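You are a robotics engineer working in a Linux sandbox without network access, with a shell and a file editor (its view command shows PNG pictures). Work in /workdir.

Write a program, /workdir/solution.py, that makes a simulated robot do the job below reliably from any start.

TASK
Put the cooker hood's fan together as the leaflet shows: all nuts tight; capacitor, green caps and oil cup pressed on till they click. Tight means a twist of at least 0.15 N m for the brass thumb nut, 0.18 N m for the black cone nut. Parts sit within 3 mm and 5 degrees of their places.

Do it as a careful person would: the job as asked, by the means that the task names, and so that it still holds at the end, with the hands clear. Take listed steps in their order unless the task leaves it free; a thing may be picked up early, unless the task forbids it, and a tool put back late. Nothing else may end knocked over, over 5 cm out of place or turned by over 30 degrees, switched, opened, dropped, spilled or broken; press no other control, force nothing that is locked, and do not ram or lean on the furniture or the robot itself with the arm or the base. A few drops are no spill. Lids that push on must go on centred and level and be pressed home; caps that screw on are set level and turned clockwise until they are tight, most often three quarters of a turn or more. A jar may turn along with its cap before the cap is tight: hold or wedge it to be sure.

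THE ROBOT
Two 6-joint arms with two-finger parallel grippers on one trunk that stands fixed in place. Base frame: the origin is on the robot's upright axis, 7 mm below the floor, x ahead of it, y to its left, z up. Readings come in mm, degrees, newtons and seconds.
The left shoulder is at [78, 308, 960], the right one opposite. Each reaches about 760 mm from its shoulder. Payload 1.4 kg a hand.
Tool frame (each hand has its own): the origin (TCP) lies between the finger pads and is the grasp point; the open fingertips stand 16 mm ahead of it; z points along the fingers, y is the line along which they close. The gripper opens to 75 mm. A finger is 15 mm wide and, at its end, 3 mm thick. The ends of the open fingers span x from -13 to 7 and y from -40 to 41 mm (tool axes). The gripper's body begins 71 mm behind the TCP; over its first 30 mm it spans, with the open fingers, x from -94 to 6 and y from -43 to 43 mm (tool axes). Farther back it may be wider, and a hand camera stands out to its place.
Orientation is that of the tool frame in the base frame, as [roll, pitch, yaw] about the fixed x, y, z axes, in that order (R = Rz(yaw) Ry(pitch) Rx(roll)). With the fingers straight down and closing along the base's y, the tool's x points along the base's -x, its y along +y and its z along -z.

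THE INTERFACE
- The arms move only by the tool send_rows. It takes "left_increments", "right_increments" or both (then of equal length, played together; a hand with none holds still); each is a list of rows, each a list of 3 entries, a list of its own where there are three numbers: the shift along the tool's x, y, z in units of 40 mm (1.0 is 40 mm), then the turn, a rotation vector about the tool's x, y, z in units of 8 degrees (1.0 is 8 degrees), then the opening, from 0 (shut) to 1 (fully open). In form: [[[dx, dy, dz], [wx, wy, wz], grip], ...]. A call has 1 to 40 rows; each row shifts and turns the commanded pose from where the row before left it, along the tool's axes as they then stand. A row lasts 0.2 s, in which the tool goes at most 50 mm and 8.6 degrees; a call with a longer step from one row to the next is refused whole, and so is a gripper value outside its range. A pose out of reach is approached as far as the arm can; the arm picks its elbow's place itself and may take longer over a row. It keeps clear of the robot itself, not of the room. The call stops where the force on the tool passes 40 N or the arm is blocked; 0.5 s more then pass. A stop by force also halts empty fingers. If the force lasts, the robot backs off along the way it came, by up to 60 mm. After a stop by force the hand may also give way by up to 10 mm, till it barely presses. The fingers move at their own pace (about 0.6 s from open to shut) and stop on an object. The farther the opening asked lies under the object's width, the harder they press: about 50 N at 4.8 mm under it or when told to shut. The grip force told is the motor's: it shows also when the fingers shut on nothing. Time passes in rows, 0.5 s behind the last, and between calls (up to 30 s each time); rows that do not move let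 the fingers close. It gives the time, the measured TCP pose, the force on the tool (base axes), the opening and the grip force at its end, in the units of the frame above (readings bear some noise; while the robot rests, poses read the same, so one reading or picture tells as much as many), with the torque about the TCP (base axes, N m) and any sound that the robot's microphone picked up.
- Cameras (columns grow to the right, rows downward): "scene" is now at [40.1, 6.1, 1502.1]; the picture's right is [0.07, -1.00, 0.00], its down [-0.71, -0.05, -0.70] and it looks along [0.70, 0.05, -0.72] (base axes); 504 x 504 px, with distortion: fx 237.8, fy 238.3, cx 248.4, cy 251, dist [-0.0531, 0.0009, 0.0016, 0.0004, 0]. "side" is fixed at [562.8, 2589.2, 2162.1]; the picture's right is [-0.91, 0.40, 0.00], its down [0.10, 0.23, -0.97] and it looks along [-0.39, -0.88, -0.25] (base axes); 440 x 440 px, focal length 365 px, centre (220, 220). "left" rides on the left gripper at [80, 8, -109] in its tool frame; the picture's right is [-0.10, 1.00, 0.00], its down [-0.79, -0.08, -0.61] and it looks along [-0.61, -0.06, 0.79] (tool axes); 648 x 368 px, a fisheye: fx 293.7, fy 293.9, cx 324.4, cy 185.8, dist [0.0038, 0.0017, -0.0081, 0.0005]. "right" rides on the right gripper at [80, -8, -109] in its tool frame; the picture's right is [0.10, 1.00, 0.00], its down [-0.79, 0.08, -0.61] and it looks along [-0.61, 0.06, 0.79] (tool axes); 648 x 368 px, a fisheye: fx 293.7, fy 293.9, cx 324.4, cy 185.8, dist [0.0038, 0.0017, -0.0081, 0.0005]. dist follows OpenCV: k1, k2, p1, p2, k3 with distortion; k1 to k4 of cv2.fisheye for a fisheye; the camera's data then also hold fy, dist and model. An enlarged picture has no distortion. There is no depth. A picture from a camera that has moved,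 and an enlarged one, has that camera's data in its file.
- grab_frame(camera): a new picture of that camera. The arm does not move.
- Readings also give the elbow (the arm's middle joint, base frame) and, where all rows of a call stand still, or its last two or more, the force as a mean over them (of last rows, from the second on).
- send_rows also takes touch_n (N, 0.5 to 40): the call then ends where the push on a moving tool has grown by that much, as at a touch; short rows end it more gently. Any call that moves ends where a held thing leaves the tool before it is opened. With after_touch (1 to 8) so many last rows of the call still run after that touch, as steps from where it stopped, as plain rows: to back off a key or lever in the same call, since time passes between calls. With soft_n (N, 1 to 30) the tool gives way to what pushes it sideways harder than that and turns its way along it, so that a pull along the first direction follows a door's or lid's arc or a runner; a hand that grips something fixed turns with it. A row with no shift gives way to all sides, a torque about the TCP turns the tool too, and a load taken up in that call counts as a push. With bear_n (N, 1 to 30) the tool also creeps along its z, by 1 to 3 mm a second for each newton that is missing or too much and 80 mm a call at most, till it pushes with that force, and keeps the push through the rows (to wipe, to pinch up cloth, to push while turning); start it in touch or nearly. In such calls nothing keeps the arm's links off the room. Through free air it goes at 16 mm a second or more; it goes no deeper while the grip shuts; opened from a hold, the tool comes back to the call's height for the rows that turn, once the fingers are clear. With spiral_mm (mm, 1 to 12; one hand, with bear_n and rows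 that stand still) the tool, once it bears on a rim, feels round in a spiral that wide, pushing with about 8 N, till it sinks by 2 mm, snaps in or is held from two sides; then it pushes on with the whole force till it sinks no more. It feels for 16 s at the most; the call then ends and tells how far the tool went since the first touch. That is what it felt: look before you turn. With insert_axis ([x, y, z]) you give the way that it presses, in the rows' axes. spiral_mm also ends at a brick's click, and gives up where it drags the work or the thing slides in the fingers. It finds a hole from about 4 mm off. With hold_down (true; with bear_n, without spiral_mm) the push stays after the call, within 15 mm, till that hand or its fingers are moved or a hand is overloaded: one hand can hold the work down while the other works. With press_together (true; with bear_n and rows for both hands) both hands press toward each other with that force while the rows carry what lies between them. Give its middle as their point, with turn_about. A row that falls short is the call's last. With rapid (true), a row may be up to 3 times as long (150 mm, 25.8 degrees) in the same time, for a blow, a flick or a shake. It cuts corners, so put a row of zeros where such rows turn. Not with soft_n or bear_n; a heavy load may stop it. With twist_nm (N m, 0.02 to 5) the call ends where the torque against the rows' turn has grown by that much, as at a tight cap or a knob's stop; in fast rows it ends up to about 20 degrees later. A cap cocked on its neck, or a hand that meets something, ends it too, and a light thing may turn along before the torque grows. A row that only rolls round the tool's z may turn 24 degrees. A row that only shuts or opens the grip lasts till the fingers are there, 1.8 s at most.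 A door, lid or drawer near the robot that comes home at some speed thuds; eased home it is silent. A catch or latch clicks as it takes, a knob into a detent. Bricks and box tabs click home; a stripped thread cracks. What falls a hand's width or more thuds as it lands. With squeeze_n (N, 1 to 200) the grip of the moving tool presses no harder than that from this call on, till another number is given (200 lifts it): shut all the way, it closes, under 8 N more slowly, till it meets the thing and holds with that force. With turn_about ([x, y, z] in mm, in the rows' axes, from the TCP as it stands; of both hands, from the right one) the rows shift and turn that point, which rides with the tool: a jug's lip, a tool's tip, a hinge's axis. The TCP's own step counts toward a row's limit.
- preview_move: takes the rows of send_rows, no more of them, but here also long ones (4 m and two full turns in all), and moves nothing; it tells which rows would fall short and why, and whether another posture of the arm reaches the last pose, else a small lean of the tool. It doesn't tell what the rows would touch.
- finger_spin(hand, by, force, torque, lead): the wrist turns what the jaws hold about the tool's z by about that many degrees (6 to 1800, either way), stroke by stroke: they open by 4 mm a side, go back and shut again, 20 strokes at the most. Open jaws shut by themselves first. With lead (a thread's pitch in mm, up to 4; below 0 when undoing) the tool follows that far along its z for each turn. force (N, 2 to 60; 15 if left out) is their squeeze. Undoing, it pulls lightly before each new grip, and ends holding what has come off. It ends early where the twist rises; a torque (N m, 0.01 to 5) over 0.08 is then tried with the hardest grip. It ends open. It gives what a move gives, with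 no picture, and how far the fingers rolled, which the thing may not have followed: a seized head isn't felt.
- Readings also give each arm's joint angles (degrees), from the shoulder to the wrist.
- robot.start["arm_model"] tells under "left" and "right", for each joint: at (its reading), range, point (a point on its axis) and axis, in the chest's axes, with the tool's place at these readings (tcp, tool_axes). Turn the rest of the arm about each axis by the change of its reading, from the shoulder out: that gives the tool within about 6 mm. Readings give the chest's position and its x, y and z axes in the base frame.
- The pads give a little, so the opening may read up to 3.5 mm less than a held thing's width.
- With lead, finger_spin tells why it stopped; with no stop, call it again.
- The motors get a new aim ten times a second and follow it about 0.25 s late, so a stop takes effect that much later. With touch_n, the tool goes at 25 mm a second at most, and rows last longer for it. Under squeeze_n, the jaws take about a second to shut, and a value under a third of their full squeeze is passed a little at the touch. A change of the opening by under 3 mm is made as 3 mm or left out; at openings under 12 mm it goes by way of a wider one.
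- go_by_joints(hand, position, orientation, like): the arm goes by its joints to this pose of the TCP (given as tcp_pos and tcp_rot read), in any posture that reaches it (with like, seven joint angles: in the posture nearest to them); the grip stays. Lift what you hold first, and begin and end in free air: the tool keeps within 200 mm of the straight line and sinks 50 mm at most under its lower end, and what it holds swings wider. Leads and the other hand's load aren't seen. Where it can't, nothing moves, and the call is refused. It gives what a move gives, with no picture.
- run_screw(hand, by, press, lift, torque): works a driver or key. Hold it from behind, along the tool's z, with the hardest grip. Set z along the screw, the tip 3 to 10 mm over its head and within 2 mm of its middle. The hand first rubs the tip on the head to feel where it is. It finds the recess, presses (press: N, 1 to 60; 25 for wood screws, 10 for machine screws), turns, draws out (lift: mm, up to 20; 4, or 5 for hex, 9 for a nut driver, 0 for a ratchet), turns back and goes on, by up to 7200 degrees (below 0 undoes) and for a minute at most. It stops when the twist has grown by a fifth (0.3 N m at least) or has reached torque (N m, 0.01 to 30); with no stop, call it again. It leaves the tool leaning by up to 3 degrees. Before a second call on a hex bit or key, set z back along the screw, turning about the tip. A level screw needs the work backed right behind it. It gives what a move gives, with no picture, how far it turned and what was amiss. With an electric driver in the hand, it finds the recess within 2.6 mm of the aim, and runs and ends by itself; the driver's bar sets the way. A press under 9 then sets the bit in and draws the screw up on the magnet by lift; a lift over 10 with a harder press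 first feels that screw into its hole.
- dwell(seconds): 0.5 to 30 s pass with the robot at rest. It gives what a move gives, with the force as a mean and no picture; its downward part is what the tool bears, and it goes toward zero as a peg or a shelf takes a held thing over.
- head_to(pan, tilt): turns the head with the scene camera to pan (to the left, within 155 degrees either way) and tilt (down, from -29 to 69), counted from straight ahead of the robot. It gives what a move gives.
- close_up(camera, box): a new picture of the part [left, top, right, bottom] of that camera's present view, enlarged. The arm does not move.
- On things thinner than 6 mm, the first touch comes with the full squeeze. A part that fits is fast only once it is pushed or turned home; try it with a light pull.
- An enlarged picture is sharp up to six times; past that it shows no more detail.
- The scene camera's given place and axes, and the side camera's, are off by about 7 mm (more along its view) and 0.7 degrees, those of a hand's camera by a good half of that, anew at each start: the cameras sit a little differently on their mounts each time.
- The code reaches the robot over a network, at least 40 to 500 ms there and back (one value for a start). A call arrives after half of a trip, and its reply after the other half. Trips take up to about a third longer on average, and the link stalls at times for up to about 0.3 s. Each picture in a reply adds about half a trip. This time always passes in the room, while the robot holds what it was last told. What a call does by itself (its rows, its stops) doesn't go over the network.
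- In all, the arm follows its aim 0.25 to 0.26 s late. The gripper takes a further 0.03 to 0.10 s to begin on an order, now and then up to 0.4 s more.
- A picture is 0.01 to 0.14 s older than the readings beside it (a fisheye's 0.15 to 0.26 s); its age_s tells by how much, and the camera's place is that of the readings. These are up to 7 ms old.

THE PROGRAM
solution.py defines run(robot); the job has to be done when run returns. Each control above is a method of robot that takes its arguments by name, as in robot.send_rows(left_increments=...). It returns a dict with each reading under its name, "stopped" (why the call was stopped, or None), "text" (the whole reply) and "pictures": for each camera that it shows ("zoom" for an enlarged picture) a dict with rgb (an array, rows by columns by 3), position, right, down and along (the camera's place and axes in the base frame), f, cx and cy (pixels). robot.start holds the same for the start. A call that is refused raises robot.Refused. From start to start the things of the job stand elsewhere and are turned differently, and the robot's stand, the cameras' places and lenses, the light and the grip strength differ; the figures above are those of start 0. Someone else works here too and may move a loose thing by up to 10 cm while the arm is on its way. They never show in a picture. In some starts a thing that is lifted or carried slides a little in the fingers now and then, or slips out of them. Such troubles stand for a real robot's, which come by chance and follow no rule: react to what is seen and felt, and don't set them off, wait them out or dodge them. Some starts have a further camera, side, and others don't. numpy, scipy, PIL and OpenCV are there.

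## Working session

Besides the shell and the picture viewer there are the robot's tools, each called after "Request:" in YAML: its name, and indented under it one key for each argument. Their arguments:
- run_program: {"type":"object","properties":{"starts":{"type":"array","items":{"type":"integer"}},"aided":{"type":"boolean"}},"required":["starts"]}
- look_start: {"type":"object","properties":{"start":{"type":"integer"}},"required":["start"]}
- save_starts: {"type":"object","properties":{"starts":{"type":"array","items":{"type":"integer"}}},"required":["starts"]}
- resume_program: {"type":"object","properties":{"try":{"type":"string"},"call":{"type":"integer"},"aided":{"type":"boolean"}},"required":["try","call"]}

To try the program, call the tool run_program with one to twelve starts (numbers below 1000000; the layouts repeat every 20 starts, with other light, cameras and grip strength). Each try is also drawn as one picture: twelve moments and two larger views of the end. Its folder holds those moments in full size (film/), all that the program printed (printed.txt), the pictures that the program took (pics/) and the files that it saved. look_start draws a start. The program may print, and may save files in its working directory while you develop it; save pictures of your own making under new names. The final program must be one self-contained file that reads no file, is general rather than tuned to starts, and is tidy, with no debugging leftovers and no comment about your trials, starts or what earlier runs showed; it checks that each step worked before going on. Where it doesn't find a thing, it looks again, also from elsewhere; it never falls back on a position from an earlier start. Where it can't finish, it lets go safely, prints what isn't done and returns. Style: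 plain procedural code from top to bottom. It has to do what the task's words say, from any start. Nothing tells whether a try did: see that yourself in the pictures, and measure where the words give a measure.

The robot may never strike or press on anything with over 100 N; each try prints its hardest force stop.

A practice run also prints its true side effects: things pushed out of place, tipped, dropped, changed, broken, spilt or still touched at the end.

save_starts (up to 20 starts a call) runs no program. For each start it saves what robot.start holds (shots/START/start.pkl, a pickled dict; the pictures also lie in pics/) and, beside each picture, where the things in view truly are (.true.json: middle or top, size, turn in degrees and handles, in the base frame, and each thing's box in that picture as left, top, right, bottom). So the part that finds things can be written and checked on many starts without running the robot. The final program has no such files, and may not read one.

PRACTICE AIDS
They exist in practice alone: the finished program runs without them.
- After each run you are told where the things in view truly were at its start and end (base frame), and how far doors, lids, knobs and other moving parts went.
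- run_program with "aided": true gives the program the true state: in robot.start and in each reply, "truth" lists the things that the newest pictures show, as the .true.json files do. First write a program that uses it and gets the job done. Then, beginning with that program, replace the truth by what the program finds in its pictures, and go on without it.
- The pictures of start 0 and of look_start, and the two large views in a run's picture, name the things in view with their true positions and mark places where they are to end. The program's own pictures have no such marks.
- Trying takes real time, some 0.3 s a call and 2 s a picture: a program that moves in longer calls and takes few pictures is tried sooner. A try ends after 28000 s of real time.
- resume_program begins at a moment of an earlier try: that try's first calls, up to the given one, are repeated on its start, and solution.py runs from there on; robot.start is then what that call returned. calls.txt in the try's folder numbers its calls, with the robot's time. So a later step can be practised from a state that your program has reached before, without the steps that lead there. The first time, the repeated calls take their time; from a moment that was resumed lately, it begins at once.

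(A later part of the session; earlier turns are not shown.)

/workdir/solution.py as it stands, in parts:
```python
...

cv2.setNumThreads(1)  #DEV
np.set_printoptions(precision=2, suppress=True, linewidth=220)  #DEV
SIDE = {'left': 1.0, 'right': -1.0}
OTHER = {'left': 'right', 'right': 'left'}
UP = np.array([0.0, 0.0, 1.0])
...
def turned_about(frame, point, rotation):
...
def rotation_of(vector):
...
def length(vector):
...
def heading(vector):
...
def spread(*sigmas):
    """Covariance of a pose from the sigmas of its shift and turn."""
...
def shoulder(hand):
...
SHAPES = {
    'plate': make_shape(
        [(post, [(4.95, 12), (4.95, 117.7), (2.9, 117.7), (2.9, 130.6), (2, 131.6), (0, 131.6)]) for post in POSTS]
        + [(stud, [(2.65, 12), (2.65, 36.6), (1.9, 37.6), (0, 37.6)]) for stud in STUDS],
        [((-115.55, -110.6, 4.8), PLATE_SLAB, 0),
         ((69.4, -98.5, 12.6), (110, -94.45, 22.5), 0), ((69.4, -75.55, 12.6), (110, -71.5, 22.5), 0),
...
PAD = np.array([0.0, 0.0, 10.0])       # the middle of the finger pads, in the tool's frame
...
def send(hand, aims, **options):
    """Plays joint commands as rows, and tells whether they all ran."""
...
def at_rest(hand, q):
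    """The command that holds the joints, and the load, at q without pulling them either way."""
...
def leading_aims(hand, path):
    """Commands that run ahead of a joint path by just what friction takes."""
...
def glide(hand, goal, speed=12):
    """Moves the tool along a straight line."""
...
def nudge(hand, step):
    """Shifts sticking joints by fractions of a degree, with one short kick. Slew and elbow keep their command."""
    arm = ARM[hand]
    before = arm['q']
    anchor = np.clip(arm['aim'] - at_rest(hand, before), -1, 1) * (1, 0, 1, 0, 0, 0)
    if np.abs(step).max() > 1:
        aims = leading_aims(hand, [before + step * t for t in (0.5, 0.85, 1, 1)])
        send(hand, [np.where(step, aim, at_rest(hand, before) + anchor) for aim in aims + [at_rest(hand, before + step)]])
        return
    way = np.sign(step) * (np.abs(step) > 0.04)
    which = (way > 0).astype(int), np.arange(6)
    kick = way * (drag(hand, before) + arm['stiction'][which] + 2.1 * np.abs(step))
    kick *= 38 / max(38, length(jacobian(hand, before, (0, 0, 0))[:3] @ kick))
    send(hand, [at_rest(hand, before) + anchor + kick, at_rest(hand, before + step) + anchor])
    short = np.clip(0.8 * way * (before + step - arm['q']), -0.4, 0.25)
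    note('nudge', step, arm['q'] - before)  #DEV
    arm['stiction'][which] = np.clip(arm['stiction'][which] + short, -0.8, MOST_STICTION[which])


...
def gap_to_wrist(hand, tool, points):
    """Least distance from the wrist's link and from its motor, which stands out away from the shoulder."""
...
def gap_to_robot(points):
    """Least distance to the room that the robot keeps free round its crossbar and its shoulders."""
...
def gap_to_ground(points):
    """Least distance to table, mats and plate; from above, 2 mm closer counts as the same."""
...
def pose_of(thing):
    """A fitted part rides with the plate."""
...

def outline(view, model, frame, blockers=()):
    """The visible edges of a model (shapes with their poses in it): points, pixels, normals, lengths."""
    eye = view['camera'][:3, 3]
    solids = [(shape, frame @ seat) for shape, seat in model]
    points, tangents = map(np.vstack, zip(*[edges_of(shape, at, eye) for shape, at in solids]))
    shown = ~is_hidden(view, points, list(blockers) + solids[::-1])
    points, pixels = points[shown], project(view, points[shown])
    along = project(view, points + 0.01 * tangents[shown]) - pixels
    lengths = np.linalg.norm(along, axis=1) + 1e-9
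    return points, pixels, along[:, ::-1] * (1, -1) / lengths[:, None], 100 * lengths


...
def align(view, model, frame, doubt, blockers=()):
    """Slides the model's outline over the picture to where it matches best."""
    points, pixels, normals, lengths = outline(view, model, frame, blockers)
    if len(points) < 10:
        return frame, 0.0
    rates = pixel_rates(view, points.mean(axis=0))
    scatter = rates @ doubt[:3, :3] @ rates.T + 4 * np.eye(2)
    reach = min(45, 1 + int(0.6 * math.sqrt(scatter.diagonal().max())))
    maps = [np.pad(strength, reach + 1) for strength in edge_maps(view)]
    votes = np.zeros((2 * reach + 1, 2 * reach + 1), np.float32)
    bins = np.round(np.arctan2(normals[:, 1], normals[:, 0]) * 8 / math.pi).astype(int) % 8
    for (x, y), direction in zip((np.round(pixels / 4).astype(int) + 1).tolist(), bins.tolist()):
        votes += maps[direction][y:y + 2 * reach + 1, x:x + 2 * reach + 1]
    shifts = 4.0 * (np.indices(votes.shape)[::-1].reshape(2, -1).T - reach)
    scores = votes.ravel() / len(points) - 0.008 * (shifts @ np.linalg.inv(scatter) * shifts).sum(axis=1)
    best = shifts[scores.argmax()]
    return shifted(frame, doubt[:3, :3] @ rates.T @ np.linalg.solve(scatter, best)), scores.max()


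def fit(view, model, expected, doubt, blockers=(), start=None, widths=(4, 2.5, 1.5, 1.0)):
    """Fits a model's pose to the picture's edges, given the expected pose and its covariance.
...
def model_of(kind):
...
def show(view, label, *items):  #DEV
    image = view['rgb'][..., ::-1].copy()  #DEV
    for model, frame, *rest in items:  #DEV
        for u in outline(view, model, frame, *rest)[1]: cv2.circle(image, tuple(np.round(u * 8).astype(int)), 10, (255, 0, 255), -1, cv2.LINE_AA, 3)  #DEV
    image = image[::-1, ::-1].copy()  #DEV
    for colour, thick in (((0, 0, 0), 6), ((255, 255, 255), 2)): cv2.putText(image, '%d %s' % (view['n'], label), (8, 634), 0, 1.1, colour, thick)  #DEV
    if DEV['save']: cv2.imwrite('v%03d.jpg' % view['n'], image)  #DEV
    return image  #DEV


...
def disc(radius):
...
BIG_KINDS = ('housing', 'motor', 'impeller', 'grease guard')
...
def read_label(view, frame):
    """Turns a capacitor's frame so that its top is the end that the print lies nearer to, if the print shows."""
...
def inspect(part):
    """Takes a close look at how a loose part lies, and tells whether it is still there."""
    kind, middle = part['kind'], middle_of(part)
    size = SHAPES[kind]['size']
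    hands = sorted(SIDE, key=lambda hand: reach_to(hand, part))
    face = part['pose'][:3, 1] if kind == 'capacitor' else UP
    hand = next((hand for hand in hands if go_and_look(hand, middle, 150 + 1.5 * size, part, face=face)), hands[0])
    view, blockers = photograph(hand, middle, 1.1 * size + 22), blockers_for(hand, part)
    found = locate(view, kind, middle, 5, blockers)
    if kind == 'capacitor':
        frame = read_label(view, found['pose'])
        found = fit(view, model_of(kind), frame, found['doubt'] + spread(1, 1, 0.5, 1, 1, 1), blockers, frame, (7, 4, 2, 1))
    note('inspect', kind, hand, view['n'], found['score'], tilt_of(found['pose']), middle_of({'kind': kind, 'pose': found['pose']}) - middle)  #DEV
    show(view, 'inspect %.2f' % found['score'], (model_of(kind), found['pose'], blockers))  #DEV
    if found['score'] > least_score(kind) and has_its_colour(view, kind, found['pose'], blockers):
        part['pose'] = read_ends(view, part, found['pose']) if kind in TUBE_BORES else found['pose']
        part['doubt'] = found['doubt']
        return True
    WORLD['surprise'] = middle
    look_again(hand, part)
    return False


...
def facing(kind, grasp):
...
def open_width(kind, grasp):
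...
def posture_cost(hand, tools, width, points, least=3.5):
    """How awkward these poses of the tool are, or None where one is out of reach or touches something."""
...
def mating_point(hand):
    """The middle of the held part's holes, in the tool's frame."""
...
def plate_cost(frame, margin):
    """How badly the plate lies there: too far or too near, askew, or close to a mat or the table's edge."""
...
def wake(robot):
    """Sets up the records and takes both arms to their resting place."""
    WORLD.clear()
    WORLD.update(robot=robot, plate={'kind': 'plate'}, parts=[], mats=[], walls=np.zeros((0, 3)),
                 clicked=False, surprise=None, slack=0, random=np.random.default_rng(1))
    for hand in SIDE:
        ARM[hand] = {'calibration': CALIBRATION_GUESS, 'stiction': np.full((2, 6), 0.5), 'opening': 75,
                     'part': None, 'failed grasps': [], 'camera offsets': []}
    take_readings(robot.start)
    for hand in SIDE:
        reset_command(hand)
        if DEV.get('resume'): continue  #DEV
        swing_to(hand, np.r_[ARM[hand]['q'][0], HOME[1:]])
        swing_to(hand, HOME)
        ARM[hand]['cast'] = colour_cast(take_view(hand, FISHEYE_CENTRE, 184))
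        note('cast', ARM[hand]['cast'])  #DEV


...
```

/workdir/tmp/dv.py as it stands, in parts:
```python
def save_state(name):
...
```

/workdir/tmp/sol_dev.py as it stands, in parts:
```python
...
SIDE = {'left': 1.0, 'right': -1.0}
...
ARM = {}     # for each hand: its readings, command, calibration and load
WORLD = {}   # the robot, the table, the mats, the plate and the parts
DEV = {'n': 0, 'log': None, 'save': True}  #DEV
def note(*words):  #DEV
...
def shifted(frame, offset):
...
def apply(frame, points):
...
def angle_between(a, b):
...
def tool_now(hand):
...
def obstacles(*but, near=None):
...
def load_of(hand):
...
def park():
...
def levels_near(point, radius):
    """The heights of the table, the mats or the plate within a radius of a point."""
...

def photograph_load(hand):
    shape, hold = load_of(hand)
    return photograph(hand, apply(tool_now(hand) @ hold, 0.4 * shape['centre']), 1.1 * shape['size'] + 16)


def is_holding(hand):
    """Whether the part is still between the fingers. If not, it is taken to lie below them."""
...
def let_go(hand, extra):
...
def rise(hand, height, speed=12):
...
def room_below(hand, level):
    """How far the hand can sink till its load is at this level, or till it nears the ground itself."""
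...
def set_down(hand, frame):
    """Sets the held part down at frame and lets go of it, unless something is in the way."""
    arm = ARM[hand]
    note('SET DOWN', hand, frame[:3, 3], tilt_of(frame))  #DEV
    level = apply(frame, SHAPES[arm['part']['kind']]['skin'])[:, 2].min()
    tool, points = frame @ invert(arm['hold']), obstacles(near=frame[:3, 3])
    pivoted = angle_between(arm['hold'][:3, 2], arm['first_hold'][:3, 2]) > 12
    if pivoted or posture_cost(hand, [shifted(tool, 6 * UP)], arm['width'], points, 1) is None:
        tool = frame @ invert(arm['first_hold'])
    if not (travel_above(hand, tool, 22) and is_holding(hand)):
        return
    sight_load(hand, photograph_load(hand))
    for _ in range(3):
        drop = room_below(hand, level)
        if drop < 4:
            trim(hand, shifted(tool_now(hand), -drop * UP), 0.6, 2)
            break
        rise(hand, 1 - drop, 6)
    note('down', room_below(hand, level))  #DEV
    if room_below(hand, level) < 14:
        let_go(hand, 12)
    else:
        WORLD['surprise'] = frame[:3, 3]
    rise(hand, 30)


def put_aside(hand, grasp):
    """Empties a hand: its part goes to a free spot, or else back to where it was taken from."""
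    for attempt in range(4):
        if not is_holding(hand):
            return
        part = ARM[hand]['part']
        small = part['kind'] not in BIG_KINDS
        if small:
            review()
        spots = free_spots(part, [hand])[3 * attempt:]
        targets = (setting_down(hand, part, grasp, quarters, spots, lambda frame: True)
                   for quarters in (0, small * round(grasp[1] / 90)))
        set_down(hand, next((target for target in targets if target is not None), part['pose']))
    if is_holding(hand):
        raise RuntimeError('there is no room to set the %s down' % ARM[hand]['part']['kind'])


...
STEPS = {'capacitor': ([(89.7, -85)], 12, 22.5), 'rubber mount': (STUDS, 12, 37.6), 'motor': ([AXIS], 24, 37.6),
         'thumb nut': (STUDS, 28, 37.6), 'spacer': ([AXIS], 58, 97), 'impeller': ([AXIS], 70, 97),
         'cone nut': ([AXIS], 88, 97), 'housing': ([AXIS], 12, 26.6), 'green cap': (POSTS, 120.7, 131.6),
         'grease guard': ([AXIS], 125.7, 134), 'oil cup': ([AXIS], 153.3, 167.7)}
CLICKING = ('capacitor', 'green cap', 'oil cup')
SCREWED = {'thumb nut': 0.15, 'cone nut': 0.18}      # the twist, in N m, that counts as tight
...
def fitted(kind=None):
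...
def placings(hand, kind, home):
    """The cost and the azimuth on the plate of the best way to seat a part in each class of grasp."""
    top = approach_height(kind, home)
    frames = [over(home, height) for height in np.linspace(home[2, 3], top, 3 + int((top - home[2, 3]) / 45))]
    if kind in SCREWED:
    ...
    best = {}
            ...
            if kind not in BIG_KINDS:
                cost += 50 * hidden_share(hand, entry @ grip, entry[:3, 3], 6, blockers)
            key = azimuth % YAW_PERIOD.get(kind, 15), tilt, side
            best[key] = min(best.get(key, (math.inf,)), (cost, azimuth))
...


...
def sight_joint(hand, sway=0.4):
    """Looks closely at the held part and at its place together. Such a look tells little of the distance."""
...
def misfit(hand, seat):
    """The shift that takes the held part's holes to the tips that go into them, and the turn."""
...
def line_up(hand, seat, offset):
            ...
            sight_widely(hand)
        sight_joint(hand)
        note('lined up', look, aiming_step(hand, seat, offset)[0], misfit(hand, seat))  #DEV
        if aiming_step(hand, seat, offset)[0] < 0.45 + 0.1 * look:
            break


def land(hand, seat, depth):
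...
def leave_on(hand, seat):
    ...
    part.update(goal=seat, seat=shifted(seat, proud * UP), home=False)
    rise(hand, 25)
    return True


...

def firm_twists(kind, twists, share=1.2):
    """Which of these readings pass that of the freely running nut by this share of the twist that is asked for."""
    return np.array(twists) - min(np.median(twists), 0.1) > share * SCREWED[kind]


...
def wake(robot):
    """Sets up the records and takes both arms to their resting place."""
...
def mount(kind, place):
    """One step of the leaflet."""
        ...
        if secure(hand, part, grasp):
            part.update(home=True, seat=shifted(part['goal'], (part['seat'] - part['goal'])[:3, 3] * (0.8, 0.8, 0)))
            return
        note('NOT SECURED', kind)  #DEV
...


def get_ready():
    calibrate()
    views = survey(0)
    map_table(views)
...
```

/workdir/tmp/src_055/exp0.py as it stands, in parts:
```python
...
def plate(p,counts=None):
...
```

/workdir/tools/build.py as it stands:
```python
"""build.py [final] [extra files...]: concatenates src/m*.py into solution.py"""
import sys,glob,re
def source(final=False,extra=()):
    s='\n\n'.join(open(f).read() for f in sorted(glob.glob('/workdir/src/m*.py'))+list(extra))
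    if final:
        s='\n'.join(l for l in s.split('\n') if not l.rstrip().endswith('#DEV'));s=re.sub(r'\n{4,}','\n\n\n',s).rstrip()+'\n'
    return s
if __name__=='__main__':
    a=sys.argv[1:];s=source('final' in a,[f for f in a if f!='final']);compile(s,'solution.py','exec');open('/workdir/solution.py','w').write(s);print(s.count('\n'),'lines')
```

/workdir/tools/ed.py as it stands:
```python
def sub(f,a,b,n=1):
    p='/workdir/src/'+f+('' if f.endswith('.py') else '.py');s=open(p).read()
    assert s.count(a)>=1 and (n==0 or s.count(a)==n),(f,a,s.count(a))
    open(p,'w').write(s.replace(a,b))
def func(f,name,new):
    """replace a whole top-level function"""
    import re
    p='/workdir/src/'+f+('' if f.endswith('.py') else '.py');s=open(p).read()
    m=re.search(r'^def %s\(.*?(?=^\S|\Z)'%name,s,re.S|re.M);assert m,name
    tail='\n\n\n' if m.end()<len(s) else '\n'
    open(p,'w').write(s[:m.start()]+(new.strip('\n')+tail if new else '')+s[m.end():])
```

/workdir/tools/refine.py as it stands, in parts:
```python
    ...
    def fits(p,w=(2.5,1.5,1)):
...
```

```bash
cd /workdir/runs/055_start226 && awk '$2>=860 && $2<=905' log.txt | grep -vE 'nudge|residual' | cut -c1-140; python3 ../../tools/mont.py /workdir/tmp/m.png 4 0.5 v248.jpg v251.jpg v253.jpg v254.jpg v255.jpg v256.jpg v257.jpg v258.jpg
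```

```text
1769  860 sight part 250 0.72 [ 0.06 -0.21  0.13 -0.01 -0.08 -0.03]
1769  860 at grasp [ 0.33 -0.34  0.52 -0.15 -0.06 -0.14]
1771  861 closed housing 2.9 3
1771  862 load 251 0.7 [ 1.49 -2.42 -2.19  0.57  0.97 -1.83]
1773  863 weight 3.02 [ 0.07 -0.98 -1.07 -0.54  0.49  0.03] [ 0.   -0.24 -0.2  -0.19  0.29 -0.11]
1775  864 weight 4.0 [ 0.2  -0.53 -0.19 -0.44 -0.08 -0.  ] [ 0.   -0.24 -0.2  -0.19  0.29 -0.11]
1775  864 STATE held864 cpu 142.62
1778  866 assembly 252 0.36 [-0.58 -0.92 -0.03 -0.03 -0.06 -0.24]
1778  867 assembly 253 0.45 [ 0.18 -0.46 -0.1  -0.05 -0.06 -0.09]
1778  867 load 253 0.31 [-3.52 -6.25 20.29  5.35 -3.34 -0.25]
1783  869 assembly 254 0.53 [ 0.59  0.31  0.3  -0.03  0.04  0.  ]
1783  869 YAW JUMP [-0.58  0.29  0.25  0.11  0.31  1.37]
1783  869 load 254 0.29 [ 0.54 -1.   -1.03  0.15  0.44 -1.38]
1788  871 assembly 255 0.68 [-0.25  1.22  0.72 -0.19  0.08  0.3 ]
1790  873 assembly 256 0.62 [ 0.13  0.01  0.69 -0.19  0.07  0.09]
1790  874 assembly 257 0.64 [ 0.02  0.17  0.09 -0.05  0.02  0.  ]
1790  874 load 257 0.65 [  2.43  -3.27 -10.71  -0.93   1.4   -0.16]
1803  884 assembly 258 0.67 [ 0.83  0.73  0.65 -0.13  0.12  0.08]
1803  885 assembly 259 0.69 [ 0.   -0.06 -0.01 -0.06  0.01  0.03]
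1803  885 load 259 0.61 [ 0.08 -4.83  1.59  2.05 -0.16 -0.71]
1803  885 lined up 0 1.16 [-0.91  1.82 -5.07 -1.37 -0.78  0.16]
1813  895 assembly 260 0.69 [-0.52 -0.36 -0.07 -0.03 -0.01 -0.02]
1813  895 load 260 0.64 [-0.17 -1.08  0.19  0.55 -0.12 -0.  ]
1813  895 lined up 1 1.57 [-2.33  0.1  -5.65 -1.51 -0.74 -0.01]
1816  899 assembly 261 0.69 [-0.02 -0.2   0.07 -0.01 -0.01 -0.01]
1816  899 load 261 0.64 [-0.06 -0.3   0.06  0.15 -0.04  0.01]
1816  899 lined up 2 0.24 [-0.86  0.5  -5.05 -1.29 -1.22  0.08]
1819  901 assembly 262 0.61 [ 0.13  0.44  0.11  0.04  0.01 -0.01]
1819  901 load 262 0.65 [-0.71  0.63  0.13 -0.27 -0.33  0.11]
1819  901 LANDED housing 262 [ 0.24 -0.5   8.99 -2.42 -2.19  0.08] [-1.2  1.5 -2.3]
1823  903 bear 5 [ 2.7 -1.   1.9] [ 1.75 -0.58 14.93 -0.51 -0.35  0.2 ] 2.9
1824  905 assembly 263 0.62 [ 0.09 -0.27 -0.31 -0.01  0.01  0.05]
1824  905 load 263 0.64 [-0.27  0.08  0.12 -0.06 -0.16 -0.1 ]
1824  905 PUSHED [ 0.7  -0.27 14.3  -0.05 -0.14 -0.03]
```

```bash
cd /workdir/tools && cat > /tmp/e.py <<'EOF'
from ed import *
sub('m8_handle',"""def photograph_load(hand):""",'''def pivot_of(hand):
    """By how much the held part has tipped in the fingers since they closed."""
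    return angle_between(ARM[hand]['hold'][:3, 2], ARM[hand]['first_hold'][:3, 2])


def photograph_load(hand):''')
sub('m8_handle',"""    pivoted = angle_between(arm['hold'][:3, 2], arm['first_hold'][:3, 2]) > 12
    if pivoted or posture""","""    if pivot_of(hand) > 12 or posture""")
sub('m8b_seat',"""    sight_joint(hand)
    for _ in range(3):
        error = misfit(hand, seat)
        if -error[2] < 36""","""    sight_joint(hand)
    if pivot_of(hand) > 28:
        return False
    for _ in range(3):
        error = misfit(hand, seat)
        if -error[2] < 36""")
sub('m8b_seat',"""        if not is_holding(hand):
            break
        sunk""","""        if not is_holding(hand) or pivot_of(hand) > 28:
            break
        sunk""")
sub('m8b_seat',"""entry[:3, 3], 6, blockers)
""","""entry[:3, 3], 6, blockers) + 25 * (tilt > 45)
""")
sub('m8c_screw',"""def firm_twists(kind, twists, share=1.2):
    \"\"\"Which of these readings pass that of the freely running nut by this share of the twist that is asked for.\"\"\"
    return np.array(twists) - min(np.median(twists), 0.1) > share * SCREWED[kind]
""","""def net_twists(twists):
    \"\"\"The readings of the twist, less what friction shows while the nut runs freely.\"\"\"
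    return np.array(twists) - min(np.median(twists), 0.1)


def firm_twists(kind, twists, share=1.2):
    \"\"\"Which of these readings pass this share of the twist that is asked for.\"\"\"
    return net_twists(twists) > share * SCREWED[kind]
""")
sub('m8c_screw',"""    rise(hand, 25)
    return tight""","""    part['twist'] = net_twists(twists).max()
    rise(hand, 25)
    return tight""")
sub('m9_run',"""            part.update(home=True, seat=shifted(part['goal'], (part['seat'] - part['goal'])[:3, 3] * (0.8, 0.8, 0)))
""","""            seat = shifted(part['goal'], (part['seat'] - part['goal'])[:3, 3] * (0.8, 0.8, 0))
            part.update(home=True, seat=seat, clicked=WORLD['clicked'])
""")
sub('m9_run',"def get_ready():\n",'def get_ready():\n    """Calibrates the arms, finds the parts and brings the plate within reach."""\n')
func('m9_run','run','''
def report():
    """Says what was felt and heard at the nuts and the push fits."""
    twists = ['%.2f' % part['twist'] for kind in SCREWED for part in fitted(kind)]
    silent = [kind for kind in CLICKING for part in fitted(kind) if not part['clicked']]
    print('All parts are on. The thumb nuts and the cone nut took %s N m.' % ', '.join(twists))
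    print('Pressed down, but with no click heard: %s.' % ', '.join(silent) if silent else 'All push fits clicked.')


def lower_and_let_go(hand):
    """Sets the held part on whatever is below it."""
    shape, hold = load_of(hand)
    middle, points = apply(tool_now(hand) @ hold, shape['centre']), obstacles()
    below = (np.hypot(*(points - middle).T[:2]) < shape['girth']) & (points[:, 2] < middle[2])
    level = points[below, 2].max(initial=levels_near(middle, 2)[-1])
    rise(hand, -max(room_below(hand, level), 0), 6)
    let_go(hand, 12)
    rise(hand, 30)


def clear_hands():
    """Puts back what the hands still hold, and takes them away from the work."""
    for hand in SIDE:
        if is_holding(hand):
            set_down(hand, ARM[hand]['part']['pose'])
        if is_holding(hand):
            lower_and_let_go(hand)
    if 'table' in WORLD:
        park()


def run(robot):
    to_do = [(kind, place) for kind, (places, _, _) in STEPS.items() for place in places]
    try:
        wake(robot)
        get_ready()
        while to_do:
            note('==== STEP', 17 - len(to_do), to_do[0][0])  #DEV
            mount(*to_do[0])
            save_state(str(17 - len(to_do)))  #DEV
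            to_do.pop(0)
        report()
    except Exception as trouble:
        DEV['step_at'] = DEV['calls'] = 0; note(traceback.format_exc())  #DEV
        print('Stopped: %s. Not done: %s.' % (trouble, ', '.join(kind for kind, _ in to_do)))
    with contextlib.suppress(robot.Refused):
        clear_hands()
''')
EOF
PYTHONPATH=.:$PYTHONPATH python3 /tmp/e.py && cd .. && for f in src/m*.py; do awk -v f=$f 'length>120 && !/#DEV$/{print f":"NR": "$0}' $f; done
```

```text
src/m3_arm.py:172:         send(hand, [np.where(step, aim, at_rest(hand, before) + anchor) for aim in aims + [at_rest(hand, before + step)]])
src/m4_paths.py:98:     gap = min(gap_to_hand(local, width), gap_to_wrist(hand, tool, points), gap_to_ground(corners), gap_to_robot(corners))
src/m4_paths.py:168:     """Takes an arm to these joint angles, clear of all known things and of the other arm; tells whether it got there."""
src/m5_vision.py:53:     pieces = [finger_corners(width, side)[rows] for side in (1, -1) for rows in (slice(30), slice(24, 42), slice(36, 54))]
src/m7_find.py:40:         _, labels, stats, _ = cv2.connectedComponentsWithStats(cv2.morphologyEx(np.uint8(mask), cv2.MORPH_OPEN, disc(2)))
src/m7_find.py:163:     return part['kind'] == 'motor' and np.hypot(*(apply(pose_of(part), SHAPES['motor']['skin']) - point).T[:2]).min() < 9.5
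src/m7_find.py:246:         ends = [-SIDE[hand] * heading(point - shoulder(hand)) for point in (plate, (400, plate[1] + SIDE[hand] * 500, 0))]
src/m7_find.py:318:         found = fit(view, model_of(kind), frame, found['doubt'] + spread(1, 1, 0.5, 1, 1, 1), blockers, frame, (7, 4, 2, 1))
src/m8_handle.py:73:     highest = min(apply(tool, PAD)[2] + (-1 if by_curved_sides else 4.5), apply(frame, SHAPES[kind]['skin'])[:, 2].max() - 4)
src/m8_handle.py:93:     cost = posture_cost(hand, tools, open_width(kind, grasp), points, (2.3 if kind in BIG_KINDS else 3.5) - WORLD['slack'])
src/m8_handle.py:160:         best = max((fit(view, model, frame, play, blockers, frame) for frame in frames), key=lambda item: item['support'])
src/m8_handle.py:335:             released, resting = [rot_z(yaw) @ rot_y(angle) @ facing(kind, grasp).T for angle in (tilt - pitch, 90 * quarters)]
src/m8_handle.py:338:             cost = posture_cost(hand, [shifted(tool, height * UP) for height in (2.5, 30)], open_width(kind, grasp), points)
src/m8b_seat.py:134:     return glide(hand, shifted(turned_about(tool, apply(tool, mating_point(hand)), rotation_of(step[3:])), step[:3]), speed)
src/m8b_seat.py:222:     return error[2] > (5.8 if rubber else 2.5) and length(error[:2]) < (4 if rubber else 2.8) and length(error[3:5]) < 10
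src/m8c_screw.py:8:     """The runs of falling azimuths through which a hand can turn a nut, each after its worth. They begin in its sight."""
src/m8d_plate.py:121:                 cost = plate_cost(track[-1], 18) + 0.05 * length(shift) + sum(25 + 999 * (id(part) in stuck) for part in parts)
```

```bash
cd /workdir/tools && cat > /tmp/e.py <<'EOF'
from ed import *
sub('m3_arm',"""        aims = leading_aims(hand, [before + step * t for t in (0.5, 0.85, 1, 1)])
        send(hand, [np.where(step, aim, at_rest(hand, before) + anchor) for aim in aims + [at_rest(hand, before + step)]])
""","""        aims = leading_aims(hand, [before + step * t for t in (0.5, 0.85, 1, 1)]) + [at_rest(hand, before + step)]
        send(hand, [np.where(step, aim, at_rest(hand, before) + anchor) for aim in aims])
""")
sub('m4_paths',"gap_to_wrist(hand, tool, points), gap_to_ground(corners), gap_to_robot(corners))","gap_to_wrist(hand, tool, points),\n              gap_to_ground(corners), gap_to_robot(corners))")
sub('m4_paths',"Takes an arm to these joint angles, clear of all known things and of the other arm; tells whether it got there.","Takes an arm to these joint angles, clear of all things and of the other arm; tells whether it got there.")
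sub('m5_vision',"for side in (1, -1) for rows in (slice(30)","for side in (1, -1)\n              for rows in (slice(30)")
sub('m7_find',"""        _, labels, stats, _ = cv2.connectedComponentsWithStats(cv2.morphologyEx(np.uint8(mask), cv2.MORPH_OPEN, disc(2)))
""","""        mask = cv2.morphologyEx(np.uint8(mask), cv2.MORPH_OPEN, disc(2))
        _, labels, stats, _ = cv2.connectedComponentsWithStats(mask)
""")
sub('m7_find',"""    return part['kind'] == 'motor' and np.hypot(*(apply(pose_of(part), SHAPES['motor']['skin']) - point).T[:2]).min() < 9.5
""","""    return (part['kind'] == 'motor'
            and np.hypot(*(apply(pose_of(part), SHAPES['motor']['skin']) - point).T[:2]).min() < 9.5)
""")
sub('m7_find',"""        ends = [-SIDE[hand] * heading(point - shoulder(hand)) for point in (plate, (400, plate[1] + SIDE[hand] * 500, 0))]
""","""        aside = (400, plate[1] + SIDE[hand] * 500, 0)
        ends = [-SIDE[hand] * heading(point - shoulder(hand)) for point in (plate, aside)]
""")
sub('m7_find',"""        frame = read_label(view, found['pose'])
        found = fit(view, model_of(kind), frame, found['doubt'] + spread(1, 1, 0.5, 1, 1, 1), blockers, frame, (7, 4, 2, 1))
""","""        frame, doubt = read_label(view, found['pose']), found['doubt'] + spread(1, 1, 0.5, 1, 1, 1)
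        found = fit(view, model_of(kind), frame, doubt, blockers, frame, (7, 4, 2, 1))
""")
sub('m8_handle',"""    highest = min(apply(tool, PAD)[2] + (-1 if by_curved_sides else 4.5), apply(frame, SHAPES[kind]['skin'])[:, 2].max() - 4)
""","""    top = apply(frame, SHAPES[kind]['skin'])[:, 2].max()
    highest = min(apply(tool, PAD)[2] + (-1 if by_curved_sides else 4.5), top - 4)
""")
sub('m8_handle',"""    cost = posture_cost(hand, tools, open_width(kind, grasp), points, (2.3 if kind in BIG_KINDS else 3.5) - WORLD['slack'])
""","""    least = (2.3 if kind in BIG_KINDS else 3.5) - WORLD['slack']
    cost = posture_cost(hand, tools, open_width(kind, grasp), points, least)
""")
sub('m8_handle',"""        best = max((fit(view, model, frame, play, blockers, frame) for frame in frames), key=lambda item: item['support'])
""","""        fits = [fit(view, model, frame, play, blockers, frame) for frame in frames]
        best = max(fits, key=lambda other: other['support'])
""")
sub('m8_handle',"""facing(kind, grasp).T for angle in (tilt - pitch, 90 * quarters)]""","""facing(kind, grasp).T
                                 for angle in (tilt - pitch, 90 * quarters)]""")
sub('m8_handle',"""            cost = posture_cost(hand, [shifted(tool, height * UP) for height in (2.5, 30)], open_width(kind, grasp), points)
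""","""            tools = [shifted(tool, height * UP) for height in (2.5, 30)]
            cost = posture_cost(hand, tools, open_width(kind, grasp), points)
""")
sub('m8b_seat',"""    return glide(hand, shifted(turned_about(tool, apply(tool, mating_point(hand)), rotation_of(step[3:])), step[:3]), speed)
""","""    turned = turned_about(tool, apply(tool, mating_point(hand)), rotation_of(step[3:]))
    return glide(hand, shifted(turned, step[:3]), speed)
""")
sub('m8b_seat',"""    return error[2] > (5.8 if rubber else 2.5) and length(error[:2]) < (4 if rubber else 2.8) and length(error[3:5]) < 10
""","""    depth, play = (5.8, 4) if rubber else (2.5, 2.8)
    return error[2] > depth and length(error[:2]) < play and length(error[3:5]) < 10
""")
sub('m8c_screw',"The runs of falling azimuths through which a hand can turn a nut, each after its worth. They begin in its sight.","The clockwise strokes that begin in sight of a nut, each as its worth, hand, tilt and azimuths.")
sub('m8d_plate',"""                cost = plate_cost(track[-1], 18) + 0.05 * length(shift) + sum(25 + 999 * (id(part) in stuck) for part in parts)
                pulls.append((cost, handle, shift, parts))
""","""                clearing = sum(25 + 999 * (id(part) in stuck) for part in parts)
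                pulls.append((plate_cost(track[-1], 18) + 0.05 * length(shift) + clearing, handle, shift, parts))
""")
EOF
PYTHONPATH=.:$PYTHONPATH python3 /tmp/e.py && cd .. && python3 tools/build.py final && cat > tools/lint.py <<'EOF'
import ast,builtins,symtable,collections,re
src=open('/workdir/solution.py').read();t=ast.parse(src)
loads=collections.Counter(n.id for n in ast.walk(t) if isinstance(n,ast.Name) and isinstance(n.ctx,ast.Load))
top=symtable.symtable(src,'s','exec');G={s.get_name() for s in top.get_symbols() if s.is_assigned() or s.is_imported() or s.is_namespace()}
print('unused globals',[g for g in G if not loads[g]])
def walk(tb,fn):
    for s in tb.get_symbols():
        if s.is_global() and s.get_name() not in G and not hasattr(builtins,s.get_name()):print('undefined',fn,s.get_name())
        if tb is not top and s.is_local() and s.get_name() in G:print('shadows',fn,s.get_name())
    for c in tb.get_children():walk(c,fn or c.get_name())
walk(top,'')
for f in [n for n in ast.walk(t) if isinstance(n,ast.FunctionDef)]:
    L={n.id for n in ast.walk(f) if isinstance(n,ast.Name) and isinstance(n.ctx,ast.Load)}
    S={n.id for n in ast.walk(f) if isinstance(n,ast.Name) and isinstance(n.ctx,ast.Store)}|{a.arg for a in f.args.args+f.args.kwonlyargs}
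    if S-L-{'_'}:print('unused',f.name,S-L-{'_'})
    calls=[c for c in ast.walk(t) if isinstance(c,ast.Call) and isinstance(c.func,ast.Name) and c.func.id==f.name]
    for i,a in enumerate(f.args.args):
        if i>=len(f.args.args)-len(f.args.defaults) and calls:
            given=[len(c.args)>i or any(k.arg==a.arg for k in c.keywords) for c in calls]
            if not any(given):print('default never overridden',f.name,a.arg)
            if all(given):print('default never used',f.name,a.arg)
print('long',[i+1 for i,l in enumerate(src.split('\n')) if len(l)>120])
print('words',re.findall(r'DEV|pickle|note\(|show\(|open\(|time\.|debug|TODO',src))
keys=collections.Counter(re.findall(r"WORLD\['(\w+)'\]",src));print(dict(keys))
EOF
python3 tools/lint.py
```

```text
2757 lines
unused globals ['back_project']
shadows rot_x angle
shadows rot_y angle
shadows rot_z angle
shadows box_corners box
shadows make_shape x
shadows make_shape y
shadows gap_to_hand x
shadows gap_to_hand depth
shadows gap_to_wrist x
shadows gap_to_robot x
shadows gap_to_robot y
shadows clearance x
shadows clearance y
shadows stepping_stones rise
shadows stepping_stones back
shadows take_view box
shadows edge_maps angle
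shadows hidden_by back
shadows hidden_by x
shadows hidden_by y
shadows edges_of x
shadows edges_of y
shadows edges_of rise
shadows edges_of angle
shadows align x
shadows align y
shadows blockers_for x
shadows blockers_for y
shadows viewpoints back
shadows spot_plate angle
shadows sight_plate depth
shadows map_table depth
shadows map_table y
shadows map_table x
shadows on_bench depth
shadows locate lean
shadows read_label x
shadows picking_pose rise
shadows pick_cost rise
shadows roomy_opening rise
shadows free_spots depth
shadows setting_down angle
shadows sight_joint depth
shadows land depth
shadows slip_on depth
shadows slip_on angle
shadows strokes_on run
shadows screw_down back
shadows handle_grasp back
shadows search_for_plate x
shadows search_for_plate y
shadows bring_plate depth
default never used outline blockers
unused align {'lengths'}
long []
words []
{'slack': 6, 'robot': 4, 'clicked': 9, 'mats': 5, 'plate': 34, 'table': 14, 'parts': 7, 'walls': 1, 'random': 2, 'surprise': 7, 'bench': 5, 'foot': 2, 'leaflet': 1, 'edge': 3, 'right': 2, 'left': 2}
```

```bash
cd /workdir/tools && cat > /tmp/e.py <<'EOF'
from ed import *
import re
def rename(f,name,a,b):
    p='/workdir/src/'+f+'.py';s=open(p).read()
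    m=re.search(r'^def %s\(.*?(?=^\S|\Z)'%name,s,re.S|re.M)
    assert not re.search(r'\b%s\b'%b,re.sub(r'""".*?"""','',m[0],flags=re.S)),(name,b)
    open(p,'w').write(s[:m.start()]+re.sub(r'\b%s\b'%a,b,m[0])+s[m.end():])
rename('m4_paths','stepping_stones','rise','height')
rename('m5_vision','edges_of','rise','stretch')
rename('m8_handle','picking_pose','rise','height')
rename('m8_handle','pick_cost','rise','height')
rename('m8_handle','roomy_opening','rise','height')
rename('m7_find','locate','lean','tilt_play')
rename('m8c_screw','strokes_on','run','stroke')
func('m5_vision','back_project','')
sub('m5_vision',"def outline(view, model, frame, blockers=()):","def outline(view, model, frame, blockers):")
sub('m5_vision',"outline(view, model, frame, *rest)","outline(view, model, frame, *(rest or [()]))")
sub('m5_vision',"""    points, pixels, normals, lengths = outline(view, model, frame, blockers)
    if len(points) < 10:
        return frame, 0.0""","""    points, pixels, normals, _ = outline(view, model, frame, blockers)
    if len(points) < 10:
        return frame, 0.0""")
EOF
PYTHONPATH=.:$PYTHONPATH python3 /tmp/e.py && cat >> dev.py <<'EOF'
def back_project(view, pixel, height):
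    ray = view['camera'][:3, :3] @ np.r_[(pixel - view['centre']) / view['focal'], 1]
    return view['camera'][:3, 3] + ray * (height - view['camera'][2, 3]) / min(ray[2], -0.05)
EOF
cd .. && python3 tools/build.py final && python3 tools/lint.py | grep -vE 'shadows \w+ (x|y|angle|box|depth|back)$'; head -30 solution.py; cd tools && timeout 400 python3 u64.py 055_start239 055_start225 2>&1 | tail -6 | cut -c1-250
```

```text
2752 lines
unused globals ['run']
long []
words []
{'slack': 6, 'robot': 4, 'clicked': 9, 'mats': 5, 'plate': 34, 'table': 14, 'parts': 7, 'walls': 1, 'random': 2, 'surprise': 7, 'bench': 5, 'foot': 2, 'leaflet': 1, 'edge': 3, 'right': 2, 'left': 2}
"""Puts the cooker hood's fan together as its leaflet shows.

The arms calibrate themselves on the back plate, find the parts with the hand
cameras and pull the plate within reach. Then each part is stood upright if need
be, picked, lined up by eye, seated, pressed or screwed home, and checked.

Lengths are in mm, angles in degrees, poses are 4 x 4 matrices in the base frame.
"""
import contextlib
import heapq
import itertools
import math

import cv2
import numpy as np

SIDE = {'left': 1.0, 'right': -1.0}
OTHER = {'left': 'right', 'right': 'left'}
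UP = np.array([0.0, 0.0, 1.0])

ARM = {}     # for each hand: its readings, command, calibration and load
WORLD = {}   # the robot, the table, the mats, the plate and the parts


# ---------------------------------------------------------------- geometry

def rot_x(angle):
    c, s = math.cos(math.radians(angle)), math.sin(math.radians(angle))
    return np.array([[1, 0, 0], [0, c, -s], [0, s, c]])

239 [403. 183.] 47s ok 4 ['Sl6/136', 'Sl24/120', 'Sr24/128', 'Sl15/216']
225 [405.  67.] 60s ok 6 ['Sr15/152', 'Sr18/192', 'Sl18/216', 'Sl15/216']
```

```bash
cd /workdir/tools && cat > /tmp/e.py <<'EOF'
from ed import *
sub('m9_run',"""    WORLD.clear()
""","""    cv2.setNumThreads(1)
    WORLD.clear()
""")
EOF
PYTHONPATH=.:$PYTHONPATH python3 /tmp/e.py && cd .. && python3 tools/build.py final && rm -rf tmp/src_056 && cp -r src tmp/src_056 && cp solution.py tmp/final_056.py && sync
```

```text
2753 lines
```

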